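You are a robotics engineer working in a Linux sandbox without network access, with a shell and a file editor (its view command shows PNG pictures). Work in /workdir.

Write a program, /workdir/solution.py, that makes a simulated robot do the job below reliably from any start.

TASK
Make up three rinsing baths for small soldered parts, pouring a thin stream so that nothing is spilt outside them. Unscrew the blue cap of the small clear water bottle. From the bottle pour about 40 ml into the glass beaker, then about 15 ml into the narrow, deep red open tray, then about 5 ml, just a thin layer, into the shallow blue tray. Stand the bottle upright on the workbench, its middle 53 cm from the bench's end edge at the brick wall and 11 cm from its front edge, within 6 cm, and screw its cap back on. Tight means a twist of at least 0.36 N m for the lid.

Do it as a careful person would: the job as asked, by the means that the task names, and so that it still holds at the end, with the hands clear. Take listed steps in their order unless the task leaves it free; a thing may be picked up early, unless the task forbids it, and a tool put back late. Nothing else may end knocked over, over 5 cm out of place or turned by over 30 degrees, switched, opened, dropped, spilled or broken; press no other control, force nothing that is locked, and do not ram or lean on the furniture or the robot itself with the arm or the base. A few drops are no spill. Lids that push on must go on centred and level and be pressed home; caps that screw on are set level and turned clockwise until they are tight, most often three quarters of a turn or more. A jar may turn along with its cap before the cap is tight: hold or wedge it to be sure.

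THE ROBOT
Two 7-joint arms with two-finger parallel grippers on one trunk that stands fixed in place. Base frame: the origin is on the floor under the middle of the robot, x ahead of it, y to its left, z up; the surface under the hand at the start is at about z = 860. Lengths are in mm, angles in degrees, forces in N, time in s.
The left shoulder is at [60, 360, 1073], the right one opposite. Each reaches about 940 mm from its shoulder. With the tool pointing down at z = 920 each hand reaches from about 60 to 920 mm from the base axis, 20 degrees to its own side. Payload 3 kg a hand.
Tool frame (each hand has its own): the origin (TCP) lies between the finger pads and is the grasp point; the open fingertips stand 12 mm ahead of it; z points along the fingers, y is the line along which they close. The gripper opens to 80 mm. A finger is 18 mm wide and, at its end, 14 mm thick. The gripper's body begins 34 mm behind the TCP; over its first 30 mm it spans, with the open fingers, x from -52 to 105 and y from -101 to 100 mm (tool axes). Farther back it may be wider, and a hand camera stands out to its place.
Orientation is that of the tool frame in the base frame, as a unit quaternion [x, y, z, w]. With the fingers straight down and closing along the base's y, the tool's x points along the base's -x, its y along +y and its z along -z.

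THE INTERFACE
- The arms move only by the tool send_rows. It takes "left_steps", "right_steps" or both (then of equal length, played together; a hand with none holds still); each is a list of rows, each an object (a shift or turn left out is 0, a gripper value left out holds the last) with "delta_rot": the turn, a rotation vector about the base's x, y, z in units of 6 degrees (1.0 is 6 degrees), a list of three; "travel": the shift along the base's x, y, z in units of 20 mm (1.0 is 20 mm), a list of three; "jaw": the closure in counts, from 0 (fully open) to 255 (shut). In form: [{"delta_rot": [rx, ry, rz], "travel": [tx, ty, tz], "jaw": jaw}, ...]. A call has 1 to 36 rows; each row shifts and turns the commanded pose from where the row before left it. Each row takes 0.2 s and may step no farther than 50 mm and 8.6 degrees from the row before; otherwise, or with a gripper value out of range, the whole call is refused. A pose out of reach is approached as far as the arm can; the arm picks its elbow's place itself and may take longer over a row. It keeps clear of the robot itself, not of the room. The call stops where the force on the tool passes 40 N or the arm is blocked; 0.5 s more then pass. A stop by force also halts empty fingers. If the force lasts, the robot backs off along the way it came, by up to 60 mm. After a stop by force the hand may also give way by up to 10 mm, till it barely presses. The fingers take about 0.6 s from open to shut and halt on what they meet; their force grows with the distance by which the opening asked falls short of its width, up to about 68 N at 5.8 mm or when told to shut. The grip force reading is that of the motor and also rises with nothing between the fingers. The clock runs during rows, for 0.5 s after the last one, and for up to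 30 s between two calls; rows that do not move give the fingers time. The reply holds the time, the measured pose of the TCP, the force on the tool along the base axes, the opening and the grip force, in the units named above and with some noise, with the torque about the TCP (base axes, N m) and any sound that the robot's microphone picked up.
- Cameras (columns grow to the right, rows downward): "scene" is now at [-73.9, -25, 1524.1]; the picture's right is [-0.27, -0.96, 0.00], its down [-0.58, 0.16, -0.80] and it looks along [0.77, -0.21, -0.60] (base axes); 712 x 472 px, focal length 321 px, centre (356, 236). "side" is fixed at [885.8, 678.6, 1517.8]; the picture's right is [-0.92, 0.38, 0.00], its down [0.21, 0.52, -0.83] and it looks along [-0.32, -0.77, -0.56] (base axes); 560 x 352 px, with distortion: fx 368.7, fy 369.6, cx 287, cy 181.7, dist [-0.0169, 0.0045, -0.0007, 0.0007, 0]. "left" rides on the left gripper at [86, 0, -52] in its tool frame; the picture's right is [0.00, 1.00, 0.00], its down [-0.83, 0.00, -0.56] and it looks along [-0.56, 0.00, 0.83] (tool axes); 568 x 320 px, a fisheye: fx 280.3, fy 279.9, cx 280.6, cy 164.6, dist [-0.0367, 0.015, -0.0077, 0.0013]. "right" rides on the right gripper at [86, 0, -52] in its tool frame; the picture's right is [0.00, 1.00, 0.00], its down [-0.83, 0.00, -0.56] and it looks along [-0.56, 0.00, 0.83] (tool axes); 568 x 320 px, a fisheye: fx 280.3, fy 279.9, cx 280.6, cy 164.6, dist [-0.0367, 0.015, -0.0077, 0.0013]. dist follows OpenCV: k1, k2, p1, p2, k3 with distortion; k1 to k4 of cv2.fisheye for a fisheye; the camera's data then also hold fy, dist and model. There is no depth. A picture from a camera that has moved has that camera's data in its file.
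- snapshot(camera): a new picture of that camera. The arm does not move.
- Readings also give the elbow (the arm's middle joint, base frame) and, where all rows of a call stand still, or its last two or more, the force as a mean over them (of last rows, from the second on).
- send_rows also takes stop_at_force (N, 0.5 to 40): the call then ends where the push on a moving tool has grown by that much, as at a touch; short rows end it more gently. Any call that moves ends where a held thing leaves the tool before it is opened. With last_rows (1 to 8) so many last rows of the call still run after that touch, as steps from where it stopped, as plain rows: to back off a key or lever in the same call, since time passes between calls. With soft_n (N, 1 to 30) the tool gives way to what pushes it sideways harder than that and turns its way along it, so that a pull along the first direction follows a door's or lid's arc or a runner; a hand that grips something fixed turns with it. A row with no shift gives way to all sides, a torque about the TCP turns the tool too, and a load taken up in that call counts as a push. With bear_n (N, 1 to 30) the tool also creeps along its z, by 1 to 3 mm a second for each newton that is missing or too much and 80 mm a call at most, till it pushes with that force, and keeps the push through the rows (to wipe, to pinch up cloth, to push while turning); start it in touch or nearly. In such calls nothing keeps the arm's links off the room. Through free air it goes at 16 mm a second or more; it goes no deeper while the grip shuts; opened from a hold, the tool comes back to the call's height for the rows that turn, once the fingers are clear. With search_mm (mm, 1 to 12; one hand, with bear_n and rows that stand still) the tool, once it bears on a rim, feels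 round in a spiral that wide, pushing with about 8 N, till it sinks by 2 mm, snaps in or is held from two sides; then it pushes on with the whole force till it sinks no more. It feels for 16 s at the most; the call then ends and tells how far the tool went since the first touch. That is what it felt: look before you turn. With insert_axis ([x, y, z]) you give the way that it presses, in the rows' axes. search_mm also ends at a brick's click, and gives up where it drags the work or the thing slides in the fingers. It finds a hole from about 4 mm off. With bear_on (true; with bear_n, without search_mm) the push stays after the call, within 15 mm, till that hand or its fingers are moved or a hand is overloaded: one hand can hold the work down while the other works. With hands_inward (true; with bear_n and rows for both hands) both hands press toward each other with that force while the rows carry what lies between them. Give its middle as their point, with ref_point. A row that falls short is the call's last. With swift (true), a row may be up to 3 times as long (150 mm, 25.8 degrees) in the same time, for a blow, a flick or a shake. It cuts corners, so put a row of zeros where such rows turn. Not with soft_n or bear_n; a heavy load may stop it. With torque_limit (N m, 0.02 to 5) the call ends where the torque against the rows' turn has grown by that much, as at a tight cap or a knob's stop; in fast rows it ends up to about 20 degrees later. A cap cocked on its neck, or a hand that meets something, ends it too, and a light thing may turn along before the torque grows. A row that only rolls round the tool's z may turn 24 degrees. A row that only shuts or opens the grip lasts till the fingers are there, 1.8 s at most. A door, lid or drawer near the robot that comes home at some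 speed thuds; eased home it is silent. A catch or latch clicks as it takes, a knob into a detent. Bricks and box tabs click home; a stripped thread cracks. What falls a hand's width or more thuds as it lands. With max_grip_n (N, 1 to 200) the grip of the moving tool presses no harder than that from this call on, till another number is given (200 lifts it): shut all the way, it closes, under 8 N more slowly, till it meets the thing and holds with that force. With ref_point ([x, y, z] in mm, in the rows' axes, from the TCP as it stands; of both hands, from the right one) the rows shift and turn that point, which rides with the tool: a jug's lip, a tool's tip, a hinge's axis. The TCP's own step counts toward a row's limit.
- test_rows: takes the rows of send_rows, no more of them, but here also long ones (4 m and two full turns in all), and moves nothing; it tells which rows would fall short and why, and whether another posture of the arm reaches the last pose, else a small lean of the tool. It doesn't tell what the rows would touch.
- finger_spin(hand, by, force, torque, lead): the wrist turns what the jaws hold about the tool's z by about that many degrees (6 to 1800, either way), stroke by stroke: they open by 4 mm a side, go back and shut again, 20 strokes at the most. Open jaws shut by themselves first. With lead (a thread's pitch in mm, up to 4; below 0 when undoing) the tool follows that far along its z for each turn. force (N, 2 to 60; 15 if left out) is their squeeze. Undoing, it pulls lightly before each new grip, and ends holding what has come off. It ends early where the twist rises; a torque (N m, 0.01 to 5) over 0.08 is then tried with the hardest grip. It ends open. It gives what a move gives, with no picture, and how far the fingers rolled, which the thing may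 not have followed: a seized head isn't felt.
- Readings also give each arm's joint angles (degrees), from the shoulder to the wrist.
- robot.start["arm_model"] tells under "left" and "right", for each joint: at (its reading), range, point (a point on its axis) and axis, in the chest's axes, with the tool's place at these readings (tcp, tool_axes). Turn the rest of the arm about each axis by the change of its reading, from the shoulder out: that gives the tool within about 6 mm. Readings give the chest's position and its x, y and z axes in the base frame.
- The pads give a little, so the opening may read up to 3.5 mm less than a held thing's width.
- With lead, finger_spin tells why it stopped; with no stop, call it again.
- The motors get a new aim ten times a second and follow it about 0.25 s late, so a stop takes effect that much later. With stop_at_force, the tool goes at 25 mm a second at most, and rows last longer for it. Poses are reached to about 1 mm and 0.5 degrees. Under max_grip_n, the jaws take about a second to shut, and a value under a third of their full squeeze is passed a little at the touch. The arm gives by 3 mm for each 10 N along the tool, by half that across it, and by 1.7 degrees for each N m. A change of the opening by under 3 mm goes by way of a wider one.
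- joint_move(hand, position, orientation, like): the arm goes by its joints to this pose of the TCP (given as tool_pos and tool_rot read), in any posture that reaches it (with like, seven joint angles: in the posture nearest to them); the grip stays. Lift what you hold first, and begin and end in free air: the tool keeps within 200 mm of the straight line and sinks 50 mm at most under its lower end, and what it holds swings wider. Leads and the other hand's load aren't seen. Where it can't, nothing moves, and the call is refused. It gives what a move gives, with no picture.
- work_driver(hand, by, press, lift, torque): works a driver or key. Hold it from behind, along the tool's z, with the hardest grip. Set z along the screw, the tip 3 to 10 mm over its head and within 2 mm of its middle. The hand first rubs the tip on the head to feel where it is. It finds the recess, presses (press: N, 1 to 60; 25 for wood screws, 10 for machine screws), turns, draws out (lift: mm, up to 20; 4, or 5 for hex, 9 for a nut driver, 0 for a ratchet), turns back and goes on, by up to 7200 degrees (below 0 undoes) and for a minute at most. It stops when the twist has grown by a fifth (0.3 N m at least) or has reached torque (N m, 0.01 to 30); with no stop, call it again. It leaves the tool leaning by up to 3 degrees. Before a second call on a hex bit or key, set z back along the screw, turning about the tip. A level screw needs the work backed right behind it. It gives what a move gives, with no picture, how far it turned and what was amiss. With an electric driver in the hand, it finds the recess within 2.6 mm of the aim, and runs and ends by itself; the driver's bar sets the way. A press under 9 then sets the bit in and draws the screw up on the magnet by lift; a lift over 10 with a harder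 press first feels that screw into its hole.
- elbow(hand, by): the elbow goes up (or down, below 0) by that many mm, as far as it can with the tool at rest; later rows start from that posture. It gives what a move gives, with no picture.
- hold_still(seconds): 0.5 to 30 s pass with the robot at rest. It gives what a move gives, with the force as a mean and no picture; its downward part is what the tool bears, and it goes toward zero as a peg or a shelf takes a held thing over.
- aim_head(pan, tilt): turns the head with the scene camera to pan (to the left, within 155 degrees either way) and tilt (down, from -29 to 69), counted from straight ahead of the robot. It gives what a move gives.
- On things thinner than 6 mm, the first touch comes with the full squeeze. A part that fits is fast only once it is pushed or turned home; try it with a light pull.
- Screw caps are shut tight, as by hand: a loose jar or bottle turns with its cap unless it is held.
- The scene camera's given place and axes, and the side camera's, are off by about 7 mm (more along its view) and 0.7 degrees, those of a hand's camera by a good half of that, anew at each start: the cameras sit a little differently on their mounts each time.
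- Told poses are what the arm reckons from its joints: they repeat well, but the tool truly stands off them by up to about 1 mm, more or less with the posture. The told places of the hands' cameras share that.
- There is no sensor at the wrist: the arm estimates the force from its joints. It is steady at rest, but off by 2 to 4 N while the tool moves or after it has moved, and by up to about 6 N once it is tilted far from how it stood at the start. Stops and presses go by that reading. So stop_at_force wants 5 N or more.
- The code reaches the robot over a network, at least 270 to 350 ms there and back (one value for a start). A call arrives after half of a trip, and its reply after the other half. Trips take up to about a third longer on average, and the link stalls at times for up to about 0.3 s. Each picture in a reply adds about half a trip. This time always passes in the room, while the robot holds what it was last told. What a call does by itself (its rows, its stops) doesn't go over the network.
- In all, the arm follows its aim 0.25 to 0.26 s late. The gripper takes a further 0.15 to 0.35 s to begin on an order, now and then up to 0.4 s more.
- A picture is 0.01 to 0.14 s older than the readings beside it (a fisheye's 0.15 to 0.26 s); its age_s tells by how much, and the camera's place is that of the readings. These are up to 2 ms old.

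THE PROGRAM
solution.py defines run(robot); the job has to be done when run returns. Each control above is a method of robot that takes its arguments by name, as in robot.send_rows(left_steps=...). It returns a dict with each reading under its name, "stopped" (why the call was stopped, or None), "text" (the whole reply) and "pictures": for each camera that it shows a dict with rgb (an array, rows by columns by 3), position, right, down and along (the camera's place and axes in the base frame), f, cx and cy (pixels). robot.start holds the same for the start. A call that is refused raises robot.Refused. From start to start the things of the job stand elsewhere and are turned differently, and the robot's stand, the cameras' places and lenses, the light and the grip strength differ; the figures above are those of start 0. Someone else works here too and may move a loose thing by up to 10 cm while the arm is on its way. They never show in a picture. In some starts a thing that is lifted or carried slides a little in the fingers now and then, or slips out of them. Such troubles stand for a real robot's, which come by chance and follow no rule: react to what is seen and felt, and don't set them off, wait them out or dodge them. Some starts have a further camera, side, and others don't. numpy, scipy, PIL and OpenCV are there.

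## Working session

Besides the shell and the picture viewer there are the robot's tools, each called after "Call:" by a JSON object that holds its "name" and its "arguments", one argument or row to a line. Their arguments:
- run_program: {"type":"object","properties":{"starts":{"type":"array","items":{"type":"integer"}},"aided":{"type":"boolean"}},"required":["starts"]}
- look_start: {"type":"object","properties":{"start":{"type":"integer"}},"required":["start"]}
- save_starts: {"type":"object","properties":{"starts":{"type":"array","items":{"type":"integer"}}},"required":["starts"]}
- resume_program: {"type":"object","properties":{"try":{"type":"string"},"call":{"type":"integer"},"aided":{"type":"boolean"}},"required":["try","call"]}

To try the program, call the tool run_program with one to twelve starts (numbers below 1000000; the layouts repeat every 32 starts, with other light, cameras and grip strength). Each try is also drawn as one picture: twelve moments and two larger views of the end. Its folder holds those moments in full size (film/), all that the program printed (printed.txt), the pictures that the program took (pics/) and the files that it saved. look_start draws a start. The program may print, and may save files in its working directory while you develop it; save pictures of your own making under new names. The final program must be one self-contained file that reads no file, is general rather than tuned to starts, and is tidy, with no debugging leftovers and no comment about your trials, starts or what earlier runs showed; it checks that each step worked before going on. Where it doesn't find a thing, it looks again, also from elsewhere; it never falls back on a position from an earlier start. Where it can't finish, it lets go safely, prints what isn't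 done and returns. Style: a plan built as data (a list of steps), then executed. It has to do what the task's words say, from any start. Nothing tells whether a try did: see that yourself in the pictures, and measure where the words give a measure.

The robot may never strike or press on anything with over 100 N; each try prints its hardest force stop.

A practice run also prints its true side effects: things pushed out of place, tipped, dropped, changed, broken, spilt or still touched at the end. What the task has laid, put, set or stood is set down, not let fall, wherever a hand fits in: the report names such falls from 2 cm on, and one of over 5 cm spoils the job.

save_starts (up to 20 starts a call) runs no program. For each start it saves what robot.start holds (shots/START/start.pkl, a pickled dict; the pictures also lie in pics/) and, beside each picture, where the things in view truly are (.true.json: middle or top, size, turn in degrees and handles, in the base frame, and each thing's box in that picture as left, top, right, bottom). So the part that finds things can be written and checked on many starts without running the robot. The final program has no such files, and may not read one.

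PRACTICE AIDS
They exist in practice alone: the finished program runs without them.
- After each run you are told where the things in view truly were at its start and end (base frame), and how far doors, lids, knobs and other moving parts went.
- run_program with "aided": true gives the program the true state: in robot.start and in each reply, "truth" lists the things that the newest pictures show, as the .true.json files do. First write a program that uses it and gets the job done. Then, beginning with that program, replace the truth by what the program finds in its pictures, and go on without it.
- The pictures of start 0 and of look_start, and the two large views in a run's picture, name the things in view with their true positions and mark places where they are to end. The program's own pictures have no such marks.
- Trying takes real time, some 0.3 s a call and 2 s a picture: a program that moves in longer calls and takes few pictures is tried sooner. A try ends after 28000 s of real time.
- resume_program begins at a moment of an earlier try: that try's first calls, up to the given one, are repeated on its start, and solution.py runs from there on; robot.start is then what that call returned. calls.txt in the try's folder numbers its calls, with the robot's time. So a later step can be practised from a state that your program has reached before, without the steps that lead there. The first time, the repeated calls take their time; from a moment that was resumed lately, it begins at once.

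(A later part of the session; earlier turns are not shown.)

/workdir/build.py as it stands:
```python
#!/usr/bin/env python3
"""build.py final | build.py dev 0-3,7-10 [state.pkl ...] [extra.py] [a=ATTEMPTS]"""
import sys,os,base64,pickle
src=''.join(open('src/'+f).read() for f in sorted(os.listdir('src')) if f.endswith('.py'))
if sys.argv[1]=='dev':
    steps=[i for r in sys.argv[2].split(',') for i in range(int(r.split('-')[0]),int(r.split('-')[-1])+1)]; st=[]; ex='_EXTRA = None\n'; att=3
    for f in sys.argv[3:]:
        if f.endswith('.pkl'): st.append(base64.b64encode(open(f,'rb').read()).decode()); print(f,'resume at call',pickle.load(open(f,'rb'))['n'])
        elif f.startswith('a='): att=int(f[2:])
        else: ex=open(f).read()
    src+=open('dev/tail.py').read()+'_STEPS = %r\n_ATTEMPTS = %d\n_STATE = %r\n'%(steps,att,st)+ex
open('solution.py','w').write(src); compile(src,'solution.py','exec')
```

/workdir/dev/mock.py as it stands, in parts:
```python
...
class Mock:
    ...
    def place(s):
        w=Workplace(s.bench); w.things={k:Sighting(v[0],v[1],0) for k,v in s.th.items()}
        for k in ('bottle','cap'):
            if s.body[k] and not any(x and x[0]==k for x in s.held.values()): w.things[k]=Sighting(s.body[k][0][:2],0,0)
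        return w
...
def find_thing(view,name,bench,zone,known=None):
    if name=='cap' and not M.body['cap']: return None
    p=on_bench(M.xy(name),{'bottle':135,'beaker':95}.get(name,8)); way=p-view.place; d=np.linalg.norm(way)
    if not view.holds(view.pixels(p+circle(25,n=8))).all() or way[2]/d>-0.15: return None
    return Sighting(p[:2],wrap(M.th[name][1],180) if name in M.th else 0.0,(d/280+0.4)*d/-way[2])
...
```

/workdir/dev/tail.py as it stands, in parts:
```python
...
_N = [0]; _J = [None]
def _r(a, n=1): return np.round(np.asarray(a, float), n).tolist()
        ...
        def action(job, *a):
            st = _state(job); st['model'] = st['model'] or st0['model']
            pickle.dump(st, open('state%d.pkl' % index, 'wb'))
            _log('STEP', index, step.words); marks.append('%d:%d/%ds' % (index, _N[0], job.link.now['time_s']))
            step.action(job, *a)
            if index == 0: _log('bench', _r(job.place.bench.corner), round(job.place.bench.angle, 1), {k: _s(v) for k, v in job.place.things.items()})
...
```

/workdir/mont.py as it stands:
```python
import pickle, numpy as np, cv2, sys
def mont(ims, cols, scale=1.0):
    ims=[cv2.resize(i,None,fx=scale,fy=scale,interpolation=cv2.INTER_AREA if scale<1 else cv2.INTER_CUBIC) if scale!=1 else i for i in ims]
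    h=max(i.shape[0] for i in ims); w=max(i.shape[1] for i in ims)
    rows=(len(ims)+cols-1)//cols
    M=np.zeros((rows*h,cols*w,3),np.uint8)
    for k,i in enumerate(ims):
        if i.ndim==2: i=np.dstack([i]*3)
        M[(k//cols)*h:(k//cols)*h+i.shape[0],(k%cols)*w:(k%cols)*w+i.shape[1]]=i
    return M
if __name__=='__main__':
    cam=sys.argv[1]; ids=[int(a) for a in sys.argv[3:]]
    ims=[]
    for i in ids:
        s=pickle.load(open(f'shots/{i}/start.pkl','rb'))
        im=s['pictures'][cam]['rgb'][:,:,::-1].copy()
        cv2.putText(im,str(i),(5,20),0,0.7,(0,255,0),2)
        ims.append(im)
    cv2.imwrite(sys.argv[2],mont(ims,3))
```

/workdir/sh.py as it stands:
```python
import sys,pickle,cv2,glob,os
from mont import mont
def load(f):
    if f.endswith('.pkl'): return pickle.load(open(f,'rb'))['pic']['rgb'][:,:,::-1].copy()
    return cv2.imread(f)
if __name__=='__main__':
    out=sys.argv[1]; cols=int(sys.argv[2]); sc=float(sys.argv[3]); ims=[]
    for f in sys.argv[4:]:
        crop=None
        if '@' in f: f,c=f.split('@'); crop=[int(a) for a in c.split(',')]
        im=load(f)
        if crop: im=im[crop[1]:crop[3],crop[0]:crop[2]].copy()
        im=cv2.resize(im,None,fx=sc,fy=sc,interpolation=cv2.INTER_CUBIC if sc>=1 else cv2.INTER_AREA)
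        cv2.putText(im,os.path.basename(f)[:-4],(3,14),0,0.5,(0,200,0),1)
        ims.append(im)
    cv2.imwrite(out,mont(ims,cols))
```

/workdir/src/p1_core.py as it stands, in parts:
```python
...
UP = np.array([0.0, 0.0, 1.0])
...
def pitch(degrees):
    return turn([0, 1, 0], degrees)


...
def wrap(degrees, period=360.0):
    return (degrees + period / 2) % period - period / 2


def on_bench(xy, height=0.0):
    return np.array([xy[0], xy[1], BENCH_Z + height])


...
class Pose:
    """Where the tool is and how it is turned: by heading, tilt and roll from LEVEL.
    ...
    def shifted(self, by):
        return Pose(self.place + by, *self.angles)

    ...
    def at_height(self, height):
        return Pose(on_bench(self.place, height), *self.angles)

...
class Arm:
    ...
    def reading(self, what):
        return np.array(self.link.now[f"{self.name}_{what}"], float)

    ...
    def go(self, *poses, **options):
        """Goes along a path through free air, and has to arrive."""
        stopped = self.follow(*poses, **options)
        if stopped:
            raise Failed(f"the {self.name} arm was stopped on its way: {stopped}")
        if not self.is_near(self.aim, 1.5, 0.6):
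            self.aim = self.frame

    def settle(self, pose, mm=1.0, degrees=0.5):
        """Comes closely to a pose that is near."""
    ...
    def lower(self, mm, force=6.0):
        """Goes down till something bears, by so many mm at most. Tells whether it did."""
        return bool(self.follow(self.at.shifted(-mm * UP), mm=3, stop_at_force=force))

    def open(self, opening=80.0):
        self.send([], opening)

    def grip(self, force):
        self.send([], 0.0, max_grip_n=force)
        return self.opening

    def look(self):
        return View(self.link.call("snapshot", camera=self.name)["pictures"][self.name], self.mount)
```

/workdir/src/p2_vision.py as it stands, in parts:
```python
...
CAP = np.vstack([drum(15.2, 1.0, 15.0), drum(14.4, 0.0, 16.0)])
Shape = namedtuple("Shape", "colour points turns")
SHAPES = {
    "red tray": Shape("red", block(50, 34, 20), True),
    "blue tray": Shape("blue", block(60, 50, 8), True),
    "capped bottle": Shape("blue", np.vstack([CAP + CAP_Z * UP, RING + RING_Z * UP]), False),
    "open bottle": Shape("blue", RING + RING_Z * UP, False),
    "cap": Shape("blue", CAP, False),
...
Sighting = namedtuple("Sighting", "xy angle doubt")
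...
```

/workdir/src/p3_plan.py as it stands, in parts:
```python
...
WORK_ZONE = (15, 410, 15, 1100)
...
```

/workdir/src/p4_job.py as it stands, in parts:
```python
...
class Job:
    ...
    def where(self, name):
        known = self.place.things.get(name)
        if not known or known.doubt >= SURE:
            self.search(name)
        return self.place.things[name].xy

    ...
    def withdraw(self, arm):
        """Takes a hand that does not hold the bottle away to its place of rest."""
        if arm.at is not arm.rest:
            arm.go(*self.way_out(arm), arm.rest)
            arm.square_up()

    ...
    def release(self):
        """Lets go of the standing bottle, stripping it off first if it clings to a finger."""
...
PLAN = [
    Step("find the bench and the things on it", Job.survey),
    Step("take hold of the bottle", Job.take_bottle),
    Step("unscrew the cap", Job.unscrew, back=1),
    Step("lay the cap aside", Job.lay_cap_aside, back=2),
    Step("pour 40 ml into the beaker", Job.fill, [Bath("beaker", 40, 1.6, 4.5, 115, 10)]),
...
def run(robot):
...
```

Call:
{"name": "run_program", "arguments": {
  "starts": [70,71,88,89]
}}

```text
start 70: the program ran to its end; ended at 249 s after 148 calls; force stops 0; side effects: water bottle is still touched; picture: runs/039_start70/film.png
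truly, at the start (base frame, mm): water bottle middle [748.0, -1.0, 934.0], turned 144.0 degrees; lab beaker middle [777.0, -210.0, 907.0], turned 21.0 degrees; small red tray middle [764.0, 340.0, 870.0], turned -106.0 degrees; blue load tray middle [855.0, -8.0, 864.0], turned -58.0 degrees; workbench right end top [830.0, -170.0, 860.0], turned -90.0 degrees; vice jaw middle [594.0, -370.0, 930.0], slid to 0.0 (shut 0.0, open 80.0); vice screw bar middle [520.0, -370.0, 906.0], turned to 0.0 degrees (shut 0.0, open 200.0); lid middle [748.0, -1.0, 1003.0], turned 144.0 degrees
truly, at the end (base frame, mm): water bottle middle [740.0, -9.0, 934.0], turned 144.0 degrees; lab beaker middle [777.0, -210.0, 907.0], turned 21.0 degrees; small red tray middle [764.0, 340.0, 870.0], turned -106.0 degrees; blue load tray middle [855.0, -8.0, 864.0], turned -58.0 degrees; workbench right end top [830.0, -170.0, 860.0], turned -90.0 degrees; lid middle [740.0, -9.0, 1003.0], turned 144.0 degrees; brass wire coil middle [930.0, 94.0, 862.0], turned 130.0 degrees; cell tester middle [965.0, -45.0, 871.0], turned -90.0 degrees; test button middle [985.0, -72.0, 884.0], slid to -0.0 (shut 0.0, open 3.0); copper wire coil middle [953.0, 132.0, 862.0], turned 90.0 degrees; AA cell middle [1046.0, -12.0, 867.0], turned -6.0 degrees; AA cell middle [1046.0, -64.0, 867.0], turned 4.0 degrees; AA cell middle [1050.0, -38.0, 867.0], turned -1.0 degrees; parts scale tare button middle [929.0, -265.0, 879.0], slid to -0.0 (shut 0.0, open 2.0); AA cell middle [1050.0, -90.0, 867.0], turned 9.0 degrees; parts scale middle [1015.0, -210.0, 869.0], turned -90.0 degrees
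truly, parts that move: vice jaw slides from 0 (shut) to 80 (open) mm: 0 at the start, 0 to 0 on the way, 0 at the end; vice screw bar turns from 0 (shut) to 200 (open) degrees: 0 at the start, 0 to 0 on the way, 0 at the end; crane boom turns from 0 (shut) to 360 (open) degrees: -0 at the start, -0 to -0 on the way, -0 at the end; parts scale tare button slides from 0 (shut) to 2 (open) mm: -0 at the start, -0 to -0 on the way, -0 at the end; test button slides from 0 (shut) to 3 (open) mm: -0 at the start, -0 to -0 on the way, -0 at the end
lift 21 [-0.0, -0.0, 0.0]  w 55.0
lift 30 [0.1, -0.0, -0.2]  w 55.0
lift 39 [0.1, -0.0, -0.1]  w 55.1
lift 48 [-0.3, -0.0, 0.4]  w 55.1
lift 57 [-0.0, 0.0, -0.0]  w 55.1
lift 66 [-1.1, 0.4, -2.1] SLID w 54.9
lift 87 [0.1, 0.0, -0.2]  w 55.2
Could not cycle: the right arm was stopped on its way: stopped in row 11 (right hand): the held thing left the tool; the commanded pose is now the measured one.
   at 95 w 30.3 h 176
   moved by [-1.4, -10.0]
lift 114 [0.0, -0.0, -0.1]  w 55.1
lift 123 [-0.2, 0.0, 0.3]  w 55.1
lift 132 [-0.2, -0.0, 0.3]  w 55.1
lift 141 [0.1, -0.0, -0.1]  w 55.1

start 71: the program ran to its end; ended at 210 s after 127 calls; force stops 0; side effects: water bottle is still touched; picture: runs/039_start71/film.png
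truly, at the start (base frame, mm): water bottle middle [674.0, -77.0, 934.0], turned 164.0 degrees; lab beaker middle [736.0, -354.0, 907.0], turned -12.0 degrees; small red tray middle [744.0, 152.0, 870.0], turned -136.0 degrees; blue load tray middle [736.0, 58.0, 864.0], turned -6.0 degrees; workbench right end top [780.0, -220.0, 860.0], turned -90.0 degrees; lid middle [674.0, -77.0, 1003.0], turned 164.0 degrees; vice jaw middle [544.0, -420.0, 930.0], slid to 0.0 (shut 0.0, open 80.0); vice screw bar middle [470.0, -420.0, 906.0], turned to 0.0 degrees (shut 0.0, open 200.0)
truly, at the end (base frame, mm): water bottle middle [658.0, -13.0, 934.0], turned 165.0 degrees; lab beaker middle [736.0, -354.0, 907.0], turned -12.0 degrees; small red tray middle [744.0, 152.0, 870.0], turned -136.0 degrees; blue load tray middle [736.0, 58.0, 864.0], turned -6.0 degrees; workbench right end top [780.0, -220.0, 860.0], turned -90.0 degrees; lid middle [658.0, -13.0, 1003.0], turned 165.0 degrees; brass wire coil middle [880.0, 44.0, 862.0], turned 130.0 degrees; copper wire coil middle [903.0, 82.0, 862.0], turned 90.0 degrees; cell tester middle [915.0, -95.0, 871.0], turned -90.0 degrees; test button middle [935.0, -122.0, 884.0], slid to -0.0 (shut 0.0, open 3.0); AA cell middle [996.0, -62.0, 867.0], turned -6.0 degrees; AA cell middle [1000.0, -88.0, 867.0], turned -1.0 degrees; AA cell middle [996.0, -114.0, 867.0], turned 4.0 degrees; big flat screwdriver middle [1030.0, 102.0, 875.0], turned 63.0 degrees; AA cell middle [1000.0, -140.0, 867.0], turned 9.0 degrees; parts scale tare button middle [879.0, -315.0, 879.0], slid to -0.0 (shut 0.0, open 2.0)
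truly, parts that move: vice jaw slides from 0 (shut) to 80 (open) mm: 0 at the start, 0 to 0 on the way, 0 at the end; vice screw bar turns from 0 (shut) to 200 (open) degrees: 0 at the start, 0 to 0 on the way, 0 at the end; crane boom turns from 0 (shut) to 360 (open) degrees: -0 at the start, -0 to -0 on the way, -0 at the end; parts scale tare button slides from 0 (shut) to 2 (open) mm: -0 at the start, -0 to -0 on the way, -0 at the end; test button slides from 0 (shut) to 3 (open) mm: -0 at the start, -0 to -0 on the way, -0 at the end
lift 21 [0.1, -0.0, -0.2]  w 54.0
lift 30 [0.1, -0.0, -0.1]  w 54.0
lift 39 [0.2, 0.0, -0.3]  w 53.6
lift 48 [0.2, -0.0, -0.3]  w 53.6
lift 57 [0.2, -0.0, -0.2]  w 53.6
lift 66 [0.2, -0.0, -0.3]  w 53.6
lift 75 [0.2, -0.0, -0.3]  w 53.6
lift 84 [0.1, -0.0, -0.2]  w 53.6
lift 93 [0.0, -0.0, -0.1]  w 53.6
lift 102 [-0.0, -0.0, 0.0]  w 53.6
lift 111 [0.1, -0.0, -0.2]  w 53.6
lift 120 [0.1, -0.0, -0.1]  w 53.6

start 88: the program ran to its end; ended at 262 s after 162 calls; force stops 0; side effects: water bottle is still touched; picture: runs/039_start88/film.png
truly, at the start (base frame, mm): water bottle middle [672.0, -7.0, 934.0], turned 21.0 degrees; lab beaker middle [794.0, -229.0, 907.0], turned 163.0 degrees; small red tray middle [706.0, 289.0, 870.0], turned -144.0 degrees; blue load tray middle [805.0, -7.0, 864.0], turned 58.0 degrees; workbench right end top [780.0, -170.0, 860.0], turned -90.0 degrees; lid middle [672.0, -7.0, 1003.0], turned 21.0 degrees; vice jaw middle [544.0, -370.0, 930.0], slid to 0.0 (shut 0.0, open 80.0); vice screw bar middle [470.0, -370.0, 906.0], turned to 0.0 degrees (shut 0.0, open 200.0)
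truly, at the end (base frame, mm): water bottle middle [670.0, -6.0, 934.0], turned 14.0 degrees; lab beaker middle [794.0, -229.0, 907.0], turned 163.0 degrees; small red tray middle [706.0, 289.0, 870.0], turned -144.0 degrees; blue load tray middle [805.0, -7.0, 864.0], turned 58.0 degrees; workbench right end top [780.0, -170.0, 860.0], turned -90.0 degrees; lid middle [670.0, -6.0, 1003.0], turned 14.0 degrees; brass wire coil middle [880.0, 94.0, 862.0], turned 130.0 degrees; cell tester middle [915.0, -45.0, 871.0], turned -90.0 degrees; copper wire coil middle [903.0, 132.0, 862.0], turned 90.0 degrees; test button middle [935.0, -72.0, 884.0], slid to -0.0 (shut 0.0, open 3.0); AA cell middle [996.0, -12.0, 867.0], turned -6.0 degrees; parts scale tare button middle [879.0, -265.0, 879.0], slid to -0.0 (shut 0.0, open 2.0); AA cell middle [996.0, -64.0, 867.0], turned 4.0 degrees; AA cell middle [1000.0, -38.0, 867.0], turned -1.0 degrees; AA cell middle [1000.0, -90.0, 867.0], turned 9.0 degrees; parts scale middle [965.0, -210.0, 869.0], turned -90.0 degrees
truly, parts that move: vice jaw slides from 0 (shut) to 80 (open) mm: 0 at the start, 0 to 0 on the way, 0 at the end; vice screw bar turns from 0 (shut) to 200 (open) degrees: 0 at the start, 0 to 0 on the way, 0 at the end; crane boom turns from 0 (shut) to 360 (open) degrees: -0 at the start, -0 to -0 on the way, -0 at the end; parts scale tare button slides from 0 (shut) to 2 (open) mm: -0 at the start, -0 to -0 on the way, -0 at the end; test button slides from 0 (shut) to 3 (open) mm: -0 at the start, -0 to -0 on the way, -0 at the end
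lift 21 [-0.1, 0.0, -0.2]  w 54.2
lift 30 [0.2, 0.1, -0.3]  w 54.2
lift 39 [0.1, 0.1, -0.2]  w 54.2
lift 48 [-27.6, 0.2, 0.7] SLID w 53.6
lift 68 [0.1, 0.1, -0.2]  w 53.6
lift 77 [0.0, 0.0, -0.1]  w 53.6
lift 86 [-0.1, 0.0, 0.1]  w 53.6
lift 95 [-0.1, -0.0, 0.1]  w 53.6
lift 104 [-41.0, -0.7, 0.7] SLID w 53.9
lift 125 [-0.1, -0.1, 0.1]  w 53.6
lift 134 [-3.9, -0.6, -0.5] SLID w 53.6
lift 155 [0.0, -0.0, -0.1]  w 53.6

start 89: the program ran to its end; ended at 276 s after 170 calls; force stops 0; side effects: water bottle is still touched; picture: runs/039_start89/film.png
truly, at the start (base frame, mm): water bottle middle [811.0, 1.0, 934.0], turned 101.0 degrees; lab beaker middle [748.0, -301.0, 907.0], turned -135.0 degrees; small red tray middle [791.0, 175.0, 870.0], turned 125.0 degrees; blue load tray middle [824.0, -90.0, 864.0], turned 68.0 degrees; workbench right end top [780.0, -220.0, 860.0], turned -90.0 degrees; vice jaw middle [545.0, -420.0, 930.0], slid to 0.0 (shut 0.0, open 80.0); vice screw bar middle [470.0, -420.0, 906.0], turned to 0.0 degrees (shut 0.0, open 200.0); lid middle [811.0, 1.0, 1003.0], turned 101.0 degrees
truly, at the end (base frame, mm): water bottle middle [696.0, -19.0, 934.0], turned 103.0 degrees; lab beaker middle [748.0, -301.0, 907.0], turned -135.0 degrees; small red tray middle [791.0, 175.0, 870.0], turned 125.0 degrees; blue load tray middle [824.0, -90.0, 864.0], turned 68.0 degrees; workbench right end top [780.0, -220.0, 860.0], turned -90.0 degrees; lid middle [696.0, -19.0, 1003.0], turned 103.0 degrees; brass wire coil middle [880.0, 44.0, 862.0], turned 130.0 degrees; copper wire coil middle [903.0, 82.0, 862.0], turned 90.0 degrees; cell tester middle [915.0, -95.0, 871.0], turned -90.0 degrees;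 AA cell middle [996.0, -62.0, 867.0], turned -6.0 degrees; AA cell middle [1000.0, -88.0, 867.0], turned -1.0 degrees; AA cell middle [996.0, -114.0, 867.0], turned 4.0 degrees; AA cell middle [1000.0, -140.0, 867.0], turned 9.0 degrees; big flat screwdriver middle [1030.0, 102.0, 875.0], turned 63.0 degrees; parts scale tare button middle [879.0, -315.0, 879.0], slid to -0.0 (shut 0.0, open 2.0); parts scale middle [965.0, -260.0, 869.0], turned -90.0 degrees
truly, parts that move: vice jaw slides from 0 (shut) to 80 (open) mm: 0 at the start, 0 to 0 on the way, 0 at the end; vice screw bar turns from 0 (shut) to 200 (open) degrees: 0 at the start, 0 to 0 on the way, 0 at the end; crane boom turns from 0 (shut) to 360 (open) degrees: -0 at the start, -0 to -0 on the way, -0 at the end; parts scale tare button slides from 0 (shut) to 2 (open) mm: -0 at the start, -0 to -0 on the way, -0 at the end; test button slides from 0 (shut) to 3 (open) mm: -0 at the start, -0 to -0 on the way, -0 at the end
lift 22 [-0.1, 0.0, -0.9] SLID w 54.2
lift 43 [0.0, 0.1, -0.1]  w 54.2
lift 52 [-0.0, 0.1, 0.0]  w 54.0
lift 61 [0.2, 0.1, -0.4]  w 54.0
lift 70 [0.0, 0.1, -0.0]  w 54.0
lift 79 [0.3, -0.0, -0.6]  w 55.0
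Could not cycle: the right arm was stopped on its way: stopped in row 10 (right hand): the held thing left the tool; the commanded pose is now the measured one.
   at 87 w 11.0 h 165
   moved by [2.1, -3.9]
lift 105 [0.4, -0.9, 0.6] SLID w 53.8
lift 125 [-28.2, 0.4, -1.0] SLID w 53.8
lift 145 [-0.0, 0.0, 0.1]  w 53.8
lift 154 [-0.0, 0.0, 0.0]  w 53.8
lift 163 [-0.0, 0.1, 0.0]  w 53.8
```

```bash
cd /workdir && cat > dev/x8.py <<'E'
SHAPES["lying cap"] = Shape("blue", (CAP - 8 * UP) @ pitch(90) + 15.2 * UP, True)
def _EXTRA(job):
    for s in PLAN[:4]: s.action(job, *s.arguments)
    job.release(); job.withdraw(job.right); arm=job.left
    xy=job.where('cap').copy(); print('cap', _r(xy), 'call', _N[0])
    H=80
    spot=xy+(0,-70)
    arm.go(Pose(on_bench(spot,200),H,90), opening=44)
    for tilt in (44,34,116,124):
        arm.go(Pose(on_bench(spot,75),H,tilt)); arm.go(Pose(on_bench(spot,50),H,tilt),mm=10)
        r=arm.lower(42); print('tilt',tilt,'touch',r,'h %.1f'%arm.height,'F',arm.reading('wrist_force'),'M',arm.reading('moment'),'J',_r(arm.reading('joint angles'),0))
        arm.go(arm.at.at_height(75))
    def looks(xy,form,heads=(240,200,160,120,80)):
        out=None
        for h in heads:
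            arm.go(Pose(on_bench(xy,66),h,90), opening=60 if arm.opening<55 else None)
            v=arm.look(); res={f:find_thing(v,f,job.place.bench,WORK_ZONE,Sighting(xy,0,1)) for f in ('cap','lying cap')}
            print('  look',_N[0],form,h,{k:(s and (_r(s.xy),round(s.angle),round(float(s.doubt),2))) for k,s in res.items()})
            out=res[form] or out
            if out and np.linalg.norm(out.xy-xy)>20: xy=out.xy
        return out
    seen=looks(xy,'cap',(160,80)); xy=seen.xy
    for k in range(4):
        a,b=(44,116) if k%2==0 else (66,116)
        h=H if k%2==0 else H+wrap(seen.angle-H,180)
        p=Pose(on_bench(xy,19),h,a); q=Pose(on_bench(xy,19),h,b)
        arm.go(p.shifted(47*UP),opening=50); arm.go(p,mm=12); arm.settle(p)
        w=arm.grip(30)
        arm.go(p.shifted(10*UP),q.shifted(10*UP),mm=8,degrees=6)
        r=arm.lower(10); print('tip',k,'w',w,arm.opening,'touch',r,'h %.1f'%arm.height,'J',_r(arm.reading('joint angles'),0))
        arm.open(36); arm.look(); arm.open(50); arm.look(); arm.go(arm.at.at_height(66),mm=12)
        seen=looks(xy,'lying cap' if k%2==0 else 'cap',(240,200,160,120,80) if k<3 else (160,80))
        if not seen: break
        xy=seen.xy
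E
python3 build.py dev 0-0 dev/x8.py
```

```text
(no output)
```

Call:
{"name": "run_program", "arguments": {
  "starts": [78,79]
}}

```text
start 78: the program ran to its end; ended at 300 s after 146 calls; force stops 0; side effects: none; picture: runs/040_start78/film.png
truly, at the start (base frame, mm): water bottle middle [666.0, -201.0, 934.0], turned 169.0 degrees; lab beaker middle [767.0, -130.0, 907.0], turned -122.0 degrees; small red tray middle [768.0, 254.0, 870.0], turned -14.0 degrees; blue load tray middle [777.0, 0.0, 864.0], turned -91.0 degrees; workbench right end top [780.0, -220.0, 860.0], turned -90.0 degrees; lid middle [666.0, -201.0, 1003.0], turned 169.0 degrees; vice jaw middle [545.0, -420.0, 930.0], slid to 0.0 (shut 0.0, open 80.0); vice screw bar middle [470.0, -420.0, 906.0], turned to 0.0 degrees (shut 0.0, open 200.0)
truly, at the end (base frame, mm): water bottle middle [660.0, -14.0, 934.0], turned -176.0 degrees; lab beaker middle [767.0, -130.0, 907.0], turned -122.0 degrees; small red tray middle [768.0, 254.0, 870.0], turned -14.0 degrees; blue load tray middle [777.0, 0.0, 864.0], turned -91.0 degrees; workbench right end top [780.0, -220.0, 860.0], turned -90.0 degrees; lid middle [651.0, 407.0, 868.0], turned 139.0 degrees; control cable middle [917.0, 423.0, 863.0]; connector box middle [952.0, 341.0, 880.0], turned -85.0 degrees; crane controller middle [908.0, 572.0, 880.0], turned -90.0 degrees; vice jaw middle [545.0, -420.0, 930.0], slid to 0.0 (shut 0.0, open 80.0); driver board middle [972.0, 369.0, 870.0], turned -90.0 degrees; vice screw bar middle [470.0, -420.0, 906.0], turned to 0.0 degrees (shut 0.0, open 200.0); steel rule middle [973.0, 233.0, 860.0], turned -77.0 degrees; model crane middle [1014.0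, 280.0, 898.0], turned -90.0 degrees; crane boom middle [1020.0, 296.0, 952.0], turned to -0.0 degrees (shut 0.0, open 360.0); copper wire coil middle [903.0, 82.0, 862.0], turned 90.0 degrees
truly, parts that move: vice jaw slides from 0 (shut) to 80 (open) mm: 0 at the start, 0 to 0 on the way, 0 at the end; vice screw bar turns from 0 (shut) to 200 (open) degrees: 0 at the start, 0 to 0 on the way, 0 at the end; crane boom turns from 0 (shut) to 360 (open) degrees: -0 at the start, -0 to -0 on the way, -0 at the end; parts scale tare button slides from 0 (shut) to 2 (open) mm: -0 at the start, -0 to -0 on the way, -0 at the end; test button slides from 0 (shut) to 3 (open) mm: -0 at the start, -0 to -0 on the way, -0 at the end; hook down button slides from 0 (shut) to 3 (open) mm: -0 at the start, -0 to -0 on the way, -0 at the end; hook up button slides from 0 (shut) to 3 (open) mm: -0 at the start, -0 to -0 on the way, -0 at the end; speed dial turns from -60 (shut) to 60 (open) degrees: -0 at the start, -0 to -0 on the way, -0 at the end
1
tilt 44 touch True h 14.8 F [ 2.5 -1.2  1.5] M [0.03 0.26 0.02] J [34.0, 30.0, -23.0, 114.0, -46.0, 51.0, -52.0]
tilt 34 touch True h 17.9 F [ 2.5 -0.2  1.7] M [-0.1   0.21  0.02] J [37.0, 33.0, -23.0, 112.0, -53.0, 59.0, -46.0]
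tilt 116 touch True h 14.6 F [-1.5 -1.2 -0.3] M [ 0.13 -0.26 -0.25] J [-4.0, 27.0, 0.0, 111.0, 32.0, 53.0, -126.0]
tilt 124 touch True h 15.0 F [-1.4  0.1  0. ] M [ 0.   -0.23 -0.11] J [-8.0, 29.0, 2.0, 109.0, 38.0, 58.0, -131.0]
  look 70 cap 160 {'cap': ([655.5, 406.0], 3, 0.86), 'lying cap': ([649.2, 408.2], -16, 1.61)}
  look 72 cap 80 {'cap': ([657.1, 407.1], -2, 0.82), 'lying cap': ([658.1, 413.3], 82, 1.55)}
tip 0 w 28.6 28.6 touch False h 18.4 J [-18.0, 29.0, 8.0, 108.0, 25.0, 56.0, -127.0]
  look 84 lying cap 240 {'cap': None, 'lying cap': ([656.6, 396.9], 80, 0.78)}
  look 86 lying cap 200 {'cap': None, 'lying cap': ([655.9, 398.4], 82, 0.82)}
  look 88 lying cap 160 {'cap': None, 'lying cap': ([656.0, 398.9], 81, 0.95)}
  look 90 lying cap 120 {'cap': None, 'lying cap': ([656.6, 400.5], 81, 0.86)}
  look 92 lying cap 80 {'cap': ([656.9, 393.5], -1, 1.45), 'lying cap': ([658.1, 401.1], 80, 0.91)}
tip 1 w 28.7 28.7 touch False h 19.1 J [-20.0, 29.0, 12.0, 109.0, 24.0, 55.0, -125.0]
  look 104 cap 240 {'cap': ([655.4, 405.2], 1, 0.81), 'lying cap': ([652.1, 399.2], 62, 1.47)}
  look 106 cap 200 {'cap': ([655.4, 405.8], -1, 0.85), 'lying cap': ([649.3, 403.3], 22, 1.62)}
  look 108 cap 160 {'cap': ([655.0, 406.4], -3, 0.84), 'lying cap': None}
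  look 110 cap 120 {'cap': ([655.5, 406.8], 1, 0.79), 'lying cap': ([652.4, 412.1], -61, 1.64)}
  look 112 cap 80 {'cap': ([656.1, 406.9], -3, 0.79), 'lying cap': ([657.3, 412.9], 79, 1.62)}
tip 2 w 28.7 28.7 touch False h 19.3 J [-26.0, 29.0, 17.0, 109.0, 20.0, 54.0, -123.0]
  look 124 lying cap 240 {'cap': ([653.4, 406.5], -19, 1.72), 'lying cap': ([650.5, 400.7], 79, 0.77)}
  look 126 lying cap 200 {'cap': None, 'lying cap': ([649.9, 401.5], 78, 0.93)}
  look 128 lying cap 160 {'cap': None, 'lying cap': ([650.0, 402.5], 79, 0.86)}
  look 130 lying cap 120 {'cap': None, 'lying cap': ([650.8, 403.7], 80, 0.92)}
  look 132 lying cap 80 {'cap': ([650.4, 396.9], -55, 1.52), 'lying cap': ([651.9, 404.2], 79, 0.9)}
tip 3 w 28.8 28.8 touch False h 18.5 J [-27.0, 29.0, 19.0, 110.0, 19.0, 53.0, -124.0]
  look 144 cap 160 {'cap': ([648.4, 408.6], 3, 0.82), 'lying cap': ([642.4, 410.6], -18, 1.65)}
  look 146 cap 80 {'cap': ([649.7, 409.5], -3, 0.79), 'lying cap': ([650.8, 415.6], 83, 1.55)}

start 79: the program ran to its end; ended at 306 s after 152 calls; force stops 0; side effects: none; picture: runs/040_start79/film.png
truly, at the start (base frame, mm): water bottle middle [761.0, 39.0, 934.0], turned -13.0 degrees; lab beaker middle [780.0, -359.0, 907.0], turned -41.0 degrees; small red tray middle [720.0, 295.0, 870.0], turned -144.0 degrees; blue load tray middle [843.0, 47.0, 864.0], turned 63.0 degrees; workbench right end top [830.0, -170.0, 860.0], turned -90.0 degrees; vice jaw middle [594.0, -370.0, 930.0], slid to 0.0 (shut 0.0, open 80.0); vice screw bar middle [520.0, -370.0, 906.0], turned to 0.0 degrees (shut 0.0, open 200.0); lid middle [761.0, 39.0, 1003.0], turned -13.0 degrees
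truly, at the end (base frame, mm): water bottle middle [708.0, 28.0, 934.0], turned -5.0 degrees; lab beaker middle [780.0, -359.0, 907.0], turned -41.0 degrees; small red tray middle [720.0, 295.0, 870.0], turned -144.0 degrees; blue load tray middle [843.0, 47.0, 864.0], turned 63.0 degrees; workbench right end top [830.0, -170.0, 860.0], turned -90.0 degrees; lid middle [801.0, 454.0, 868.0], turned -59.0 degrees; control cable middle [967.0, 473.0, 863.0]; hook down button middle [942.0, 570.0, 903.0], slid to -0.0 (shut 0.0, open 3.0); hook up button middle [942.0, 600.0, 903.0], slid to -0.0 (shut 0.0, open 3.0); connector box middle [1002.0, 391.0, 880.0], turned -85.0 degrees; speed dial middle [977.0, 575.0, 907.0], turned to -0.0 degrees (shut -60.0, open 60.0); solder coil middle [1023.0, 395.0, 917.0], turned -118.0 degrees; red wire middle [1025.0, 419.0, 879.0]; driver board middle [1022.0, 419.0, 870.0], turned -90.0 degrees; crane controller middle [958.0, 622.0, 880.0], turned -90.0 degrees; swing right button middle [942.0, 644.0, 903.0], slid to -0.0 (shut 0.0, open 3.0)
truly, parts that move: vice jaw slides from 0 (shut) to 80 (open) mm: 0 at the start, 0 to 0 on the way, 0 at the end; vice screw bar turns from 0 (shut) to 200 (open) degrees: 0 at the start, 0 to 0 on the way, 0 at the end; crane boom turns from 0 (shut) to 360 (open) degrees: -0 at the start, -0 to -0 on the way, -0 at the end; parts scale tare button slides from 0 (shut) to 2 (open) mm: -0 at the start, -0 to -0 on the way, -0 at the end; test button slides from 0 (shut) to 3 (open) mm: -0 at the start, -0 to -0 on the way, -0 at the end; hook down button slides from 0 (shut) to 3 (open) mm: -0 at the start, -0 to -0 on the way, -0 at the end; hook up button slides from 0 (shut)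 to 3 (open) mm: -0 at the start, -0 to -0 on the way, -0 at the end; speed dial turns from -60 (shut) to 60 (open) degrees: -0 at the start, -0 to -0 on the way, -0 at the end
] call 56
tilt 44 touch True h 15.1 F [0.2 0.4 2.2] M [-0.25 -0.03  0.1 ] J [20.0, 52.0, -18.0, 77.0, -38.0, 58.0, -68.0]
tilt 34 touch True h 17.7 F [-0.3  0.3  1.5] M [-0.09 -0.1   0.16] J [24.0, 55.0, -22.0, 75.0, -45.0, 62.0, -64.0]
tilt 116 touch True h 14.9 F [ 1.9 -0.4  1.1] M [0.18 0.25 0.  ] J [-15.0, 57.0, 14.0, 62.0, 14.0, 71.0, -112.0]
tilt 124 touch True h 15.5 F [ 3.  -0.9  1. ] M [ 0.06  0.29 -0.11] J [-18.0, 61.0, 17.0, 56.0, 18.0, 76.0, -114.0]
  look 75 cap 160 {'cap': ([809.0, 448.6], 1, 0.86), 'lying cap': ([802.8, 451.2], -22, 1.56)}
  look 77 cap 80 {'cap': ([809.6, 450.0], -3, 0.86), 'lying cap': ([811.0, 456.3], 77, 1.47)}
tip 0 w 28.7 28.7 touch False h 19.2 J [-21.0, 61.0, 16.0, 54.0, 10.0, 77.0, -115.0]
  look 89 lying cap 240 {'cap': None, 'lying cap': ([806.9, 442.1], 79, 0.81)}
  look 91 lying cap 200 {'cap': None, 'lying cap': ([806.5, 442.8], 78, 0.86)}
  look 93 lying cap 160 {'cap': None, 'lying cap': ([806.1, 443.0], 79, 0.87)}
  look 95 lying cap 120 {'cap': None, 'lying cap': ([806.5, 444.1], 79, 0.8)}
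  look 97 lying cap 80 {'cap': ([805.6, 436.7], -47, 1.46), 'lying cap': ([807.3, 444.3], 78, 0.87)}
tip 1 w 29.0 29.0 touch False h 19.5 J [-20.0, 60.0, 16.0, 54.0, 11.0, 77.0, -117.0]
  look 110 cap 240 {'cap': ([803.8, 446.2], 0, 0.83), 'lying cap': ([800.4, 440.5], 60, 1.54)}
  look 112 cap 200 {'cap': ([803.4, 445.8], -3, 0.82), 'lying cap': ([797.3, 443.7], 19, 1.58)}
  look 114 cap 160 {'cap': ([803.6, 446.0], 2, 0.79), 'lying cap': ([797.6, 448.5], -22, 1.57)}
  look 116 cap 120 {'cap': ([803.4, 446.3], -1, 0.82), 'lying cap': ([800.6, 452.1], -62, 1.59)}
  look 118 cap 80 {'cap': ([803.5, 446.6], -3, 0.84), 'lying cap': ([805.2, 452.8], 77, 1.57)}
tip 2 w 28.4 28.4 touch False h 19.5 J [-22.0, 59.0, 16.0, 58.0, 11.0, 75.0, -116.0]
  look 130 lying cap 240 {'cap': ([804.4, 449.1], 2, 1.75), 'lying cap': ([800.7, 443.2], 78, 0.8)}
  look 132 lying cap 200 {'cap': None, 'lying cap': ([800.6, 443.7], 78, 0.91)}
  look 134 lying cap 160 {'cap': None, 'lying cap': ([800.3, 443.7], 78, 0.92)}
  look 136 lying cap 120 {'cap': None, 'lying cap': ([800.6, 445.4], 80, 0.86)}
  look 138 lying cap 80 {'cap': ([799.7, 438.2], -18, 1.5), 'lying cap': ([801.5, 445.4], 79, 0.88)}
tip 3 w 29.0 29.0 touch False h 19.2 J [-21.0, 59.0, 16.0, 58.0, 11.0, 76.0, -117.0]
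  look 150 cap 160 {'cap': ([799.1, 454.5], 4, 0.81), 'lying cap': ([793.0, 456.4], -15, 1.62)}
  look 152 cap 80 {'cap': ([799.8, 455.4], -4, 0.81), 'lying cap': None}
```

```bash
cd /workdir && for s in 78 79; do ls runs/040_start$s/pics/*left.png | xargs -n1 basename | tr '\n' ' '; echo; done; python3 - <<'E'
import glob,subprocess
fs=[f+'@200,110,370,270' for s in (78,79) for f in sorted(glob.glob('runs/040_start%d/pics/*left.png'%s))[4:]]
subprocess.run(['python3','sh.py','v/a.png','9','0.9']+fs)
E
cat dev/lib.py
```

```text
000_left.png 002_left.png 005_left.png 057_left.png 091_left.png 094_left.png 102_left.png 104_left.png 108_left.png 110_left.png 112_left.png 114_left.png 117_left.png 125_left.png 127_left.png 131_left.png 133_left.png 135_left.png 137_left.png 140_left.png 148_left.png 150_left.png 153_left.png 156_left.png 158_left.png 160_left.png 162_left.png 170_left.png 172_left.png 176_left.png 178_left.png 
000_left.png 002_left.png 005_left.png 058_left.png 097_left.png 100_left.png 108_left.png 110_left.png 114_left.png 116_left.png 118_left.png 120_left.png 123_left.png 132_left.png 134_left.png 138_left.png 140_left.png 142_left.png 144_left.png 146_left.png 155_left.png 157_left.png 160_left.png 163_left.png 165_left.png 167_left.png 169_left.png 177_left.png 179_left.png 183_left.png 185_left.png 
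import sys,os,pickle,glob,json
sys.path.insert(0,'/workdir/dev'); sys.path.insert(0,'/workdir')
exec(''.join(open('/workdir/src/'+f).read() for f in sorted(os.listdir('/workdir/src')) if f.endswith('.py')))
from cam import start,truth
from mont import mont
def load(f):
    d=pickle.load(open(f if f.endswith('.pkl') else 'runs/'+f+'.pkl','rb')); return d['pic'],d['read']
def pose_of(rd,h): return np.array(rd[h+'_tool_pos']),Rotation.from_quat(rd[h+'_tool_rot']).as_matrix()
def pic(run,n):
    f=glob.glob('runs/%s/pics/%03d_*.json'%(run,n[0] if isinstance(n,tuple) else n)); f=[g for g in f if not isinstance(n,tuple) or n[1] in g]; f=[g for g in f if 'true' not in g][0]
    d=json.load(open(f)); d['rgb']=cv2.imread(f[:-5]+'.png')[:,:,::-1].copy(); return d
def pics(run,cam): return {int(os.path.basename(f)[:3]):pic(run,(int(os.path.basename(f)[:3]),cam)) for f in sorted(glob.glob('runs/%s/pics/*_%s.json'%(run,cam)))}
def draw(view,pts,scale=1,crop=None,col=(0,0,255),im=None):
    x0,y0,x1,y1=crop or (0,0,*view.size)
    if im is None: im=cv2.resize(view.picture['rgb'][y0:y1,x0:x1,::-1],None,fx=scale,fy=scale,interpolation=cv2.INTER_CUBIC).copy()
    for p in view.pixels(np.reshape(pts,(-1,3))): cv2.circle(im,tuple(np.round((p-(x0,y0)+0.5)*scale-0.5).astype(int).tolist()),1,col,-1)
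    return im
```

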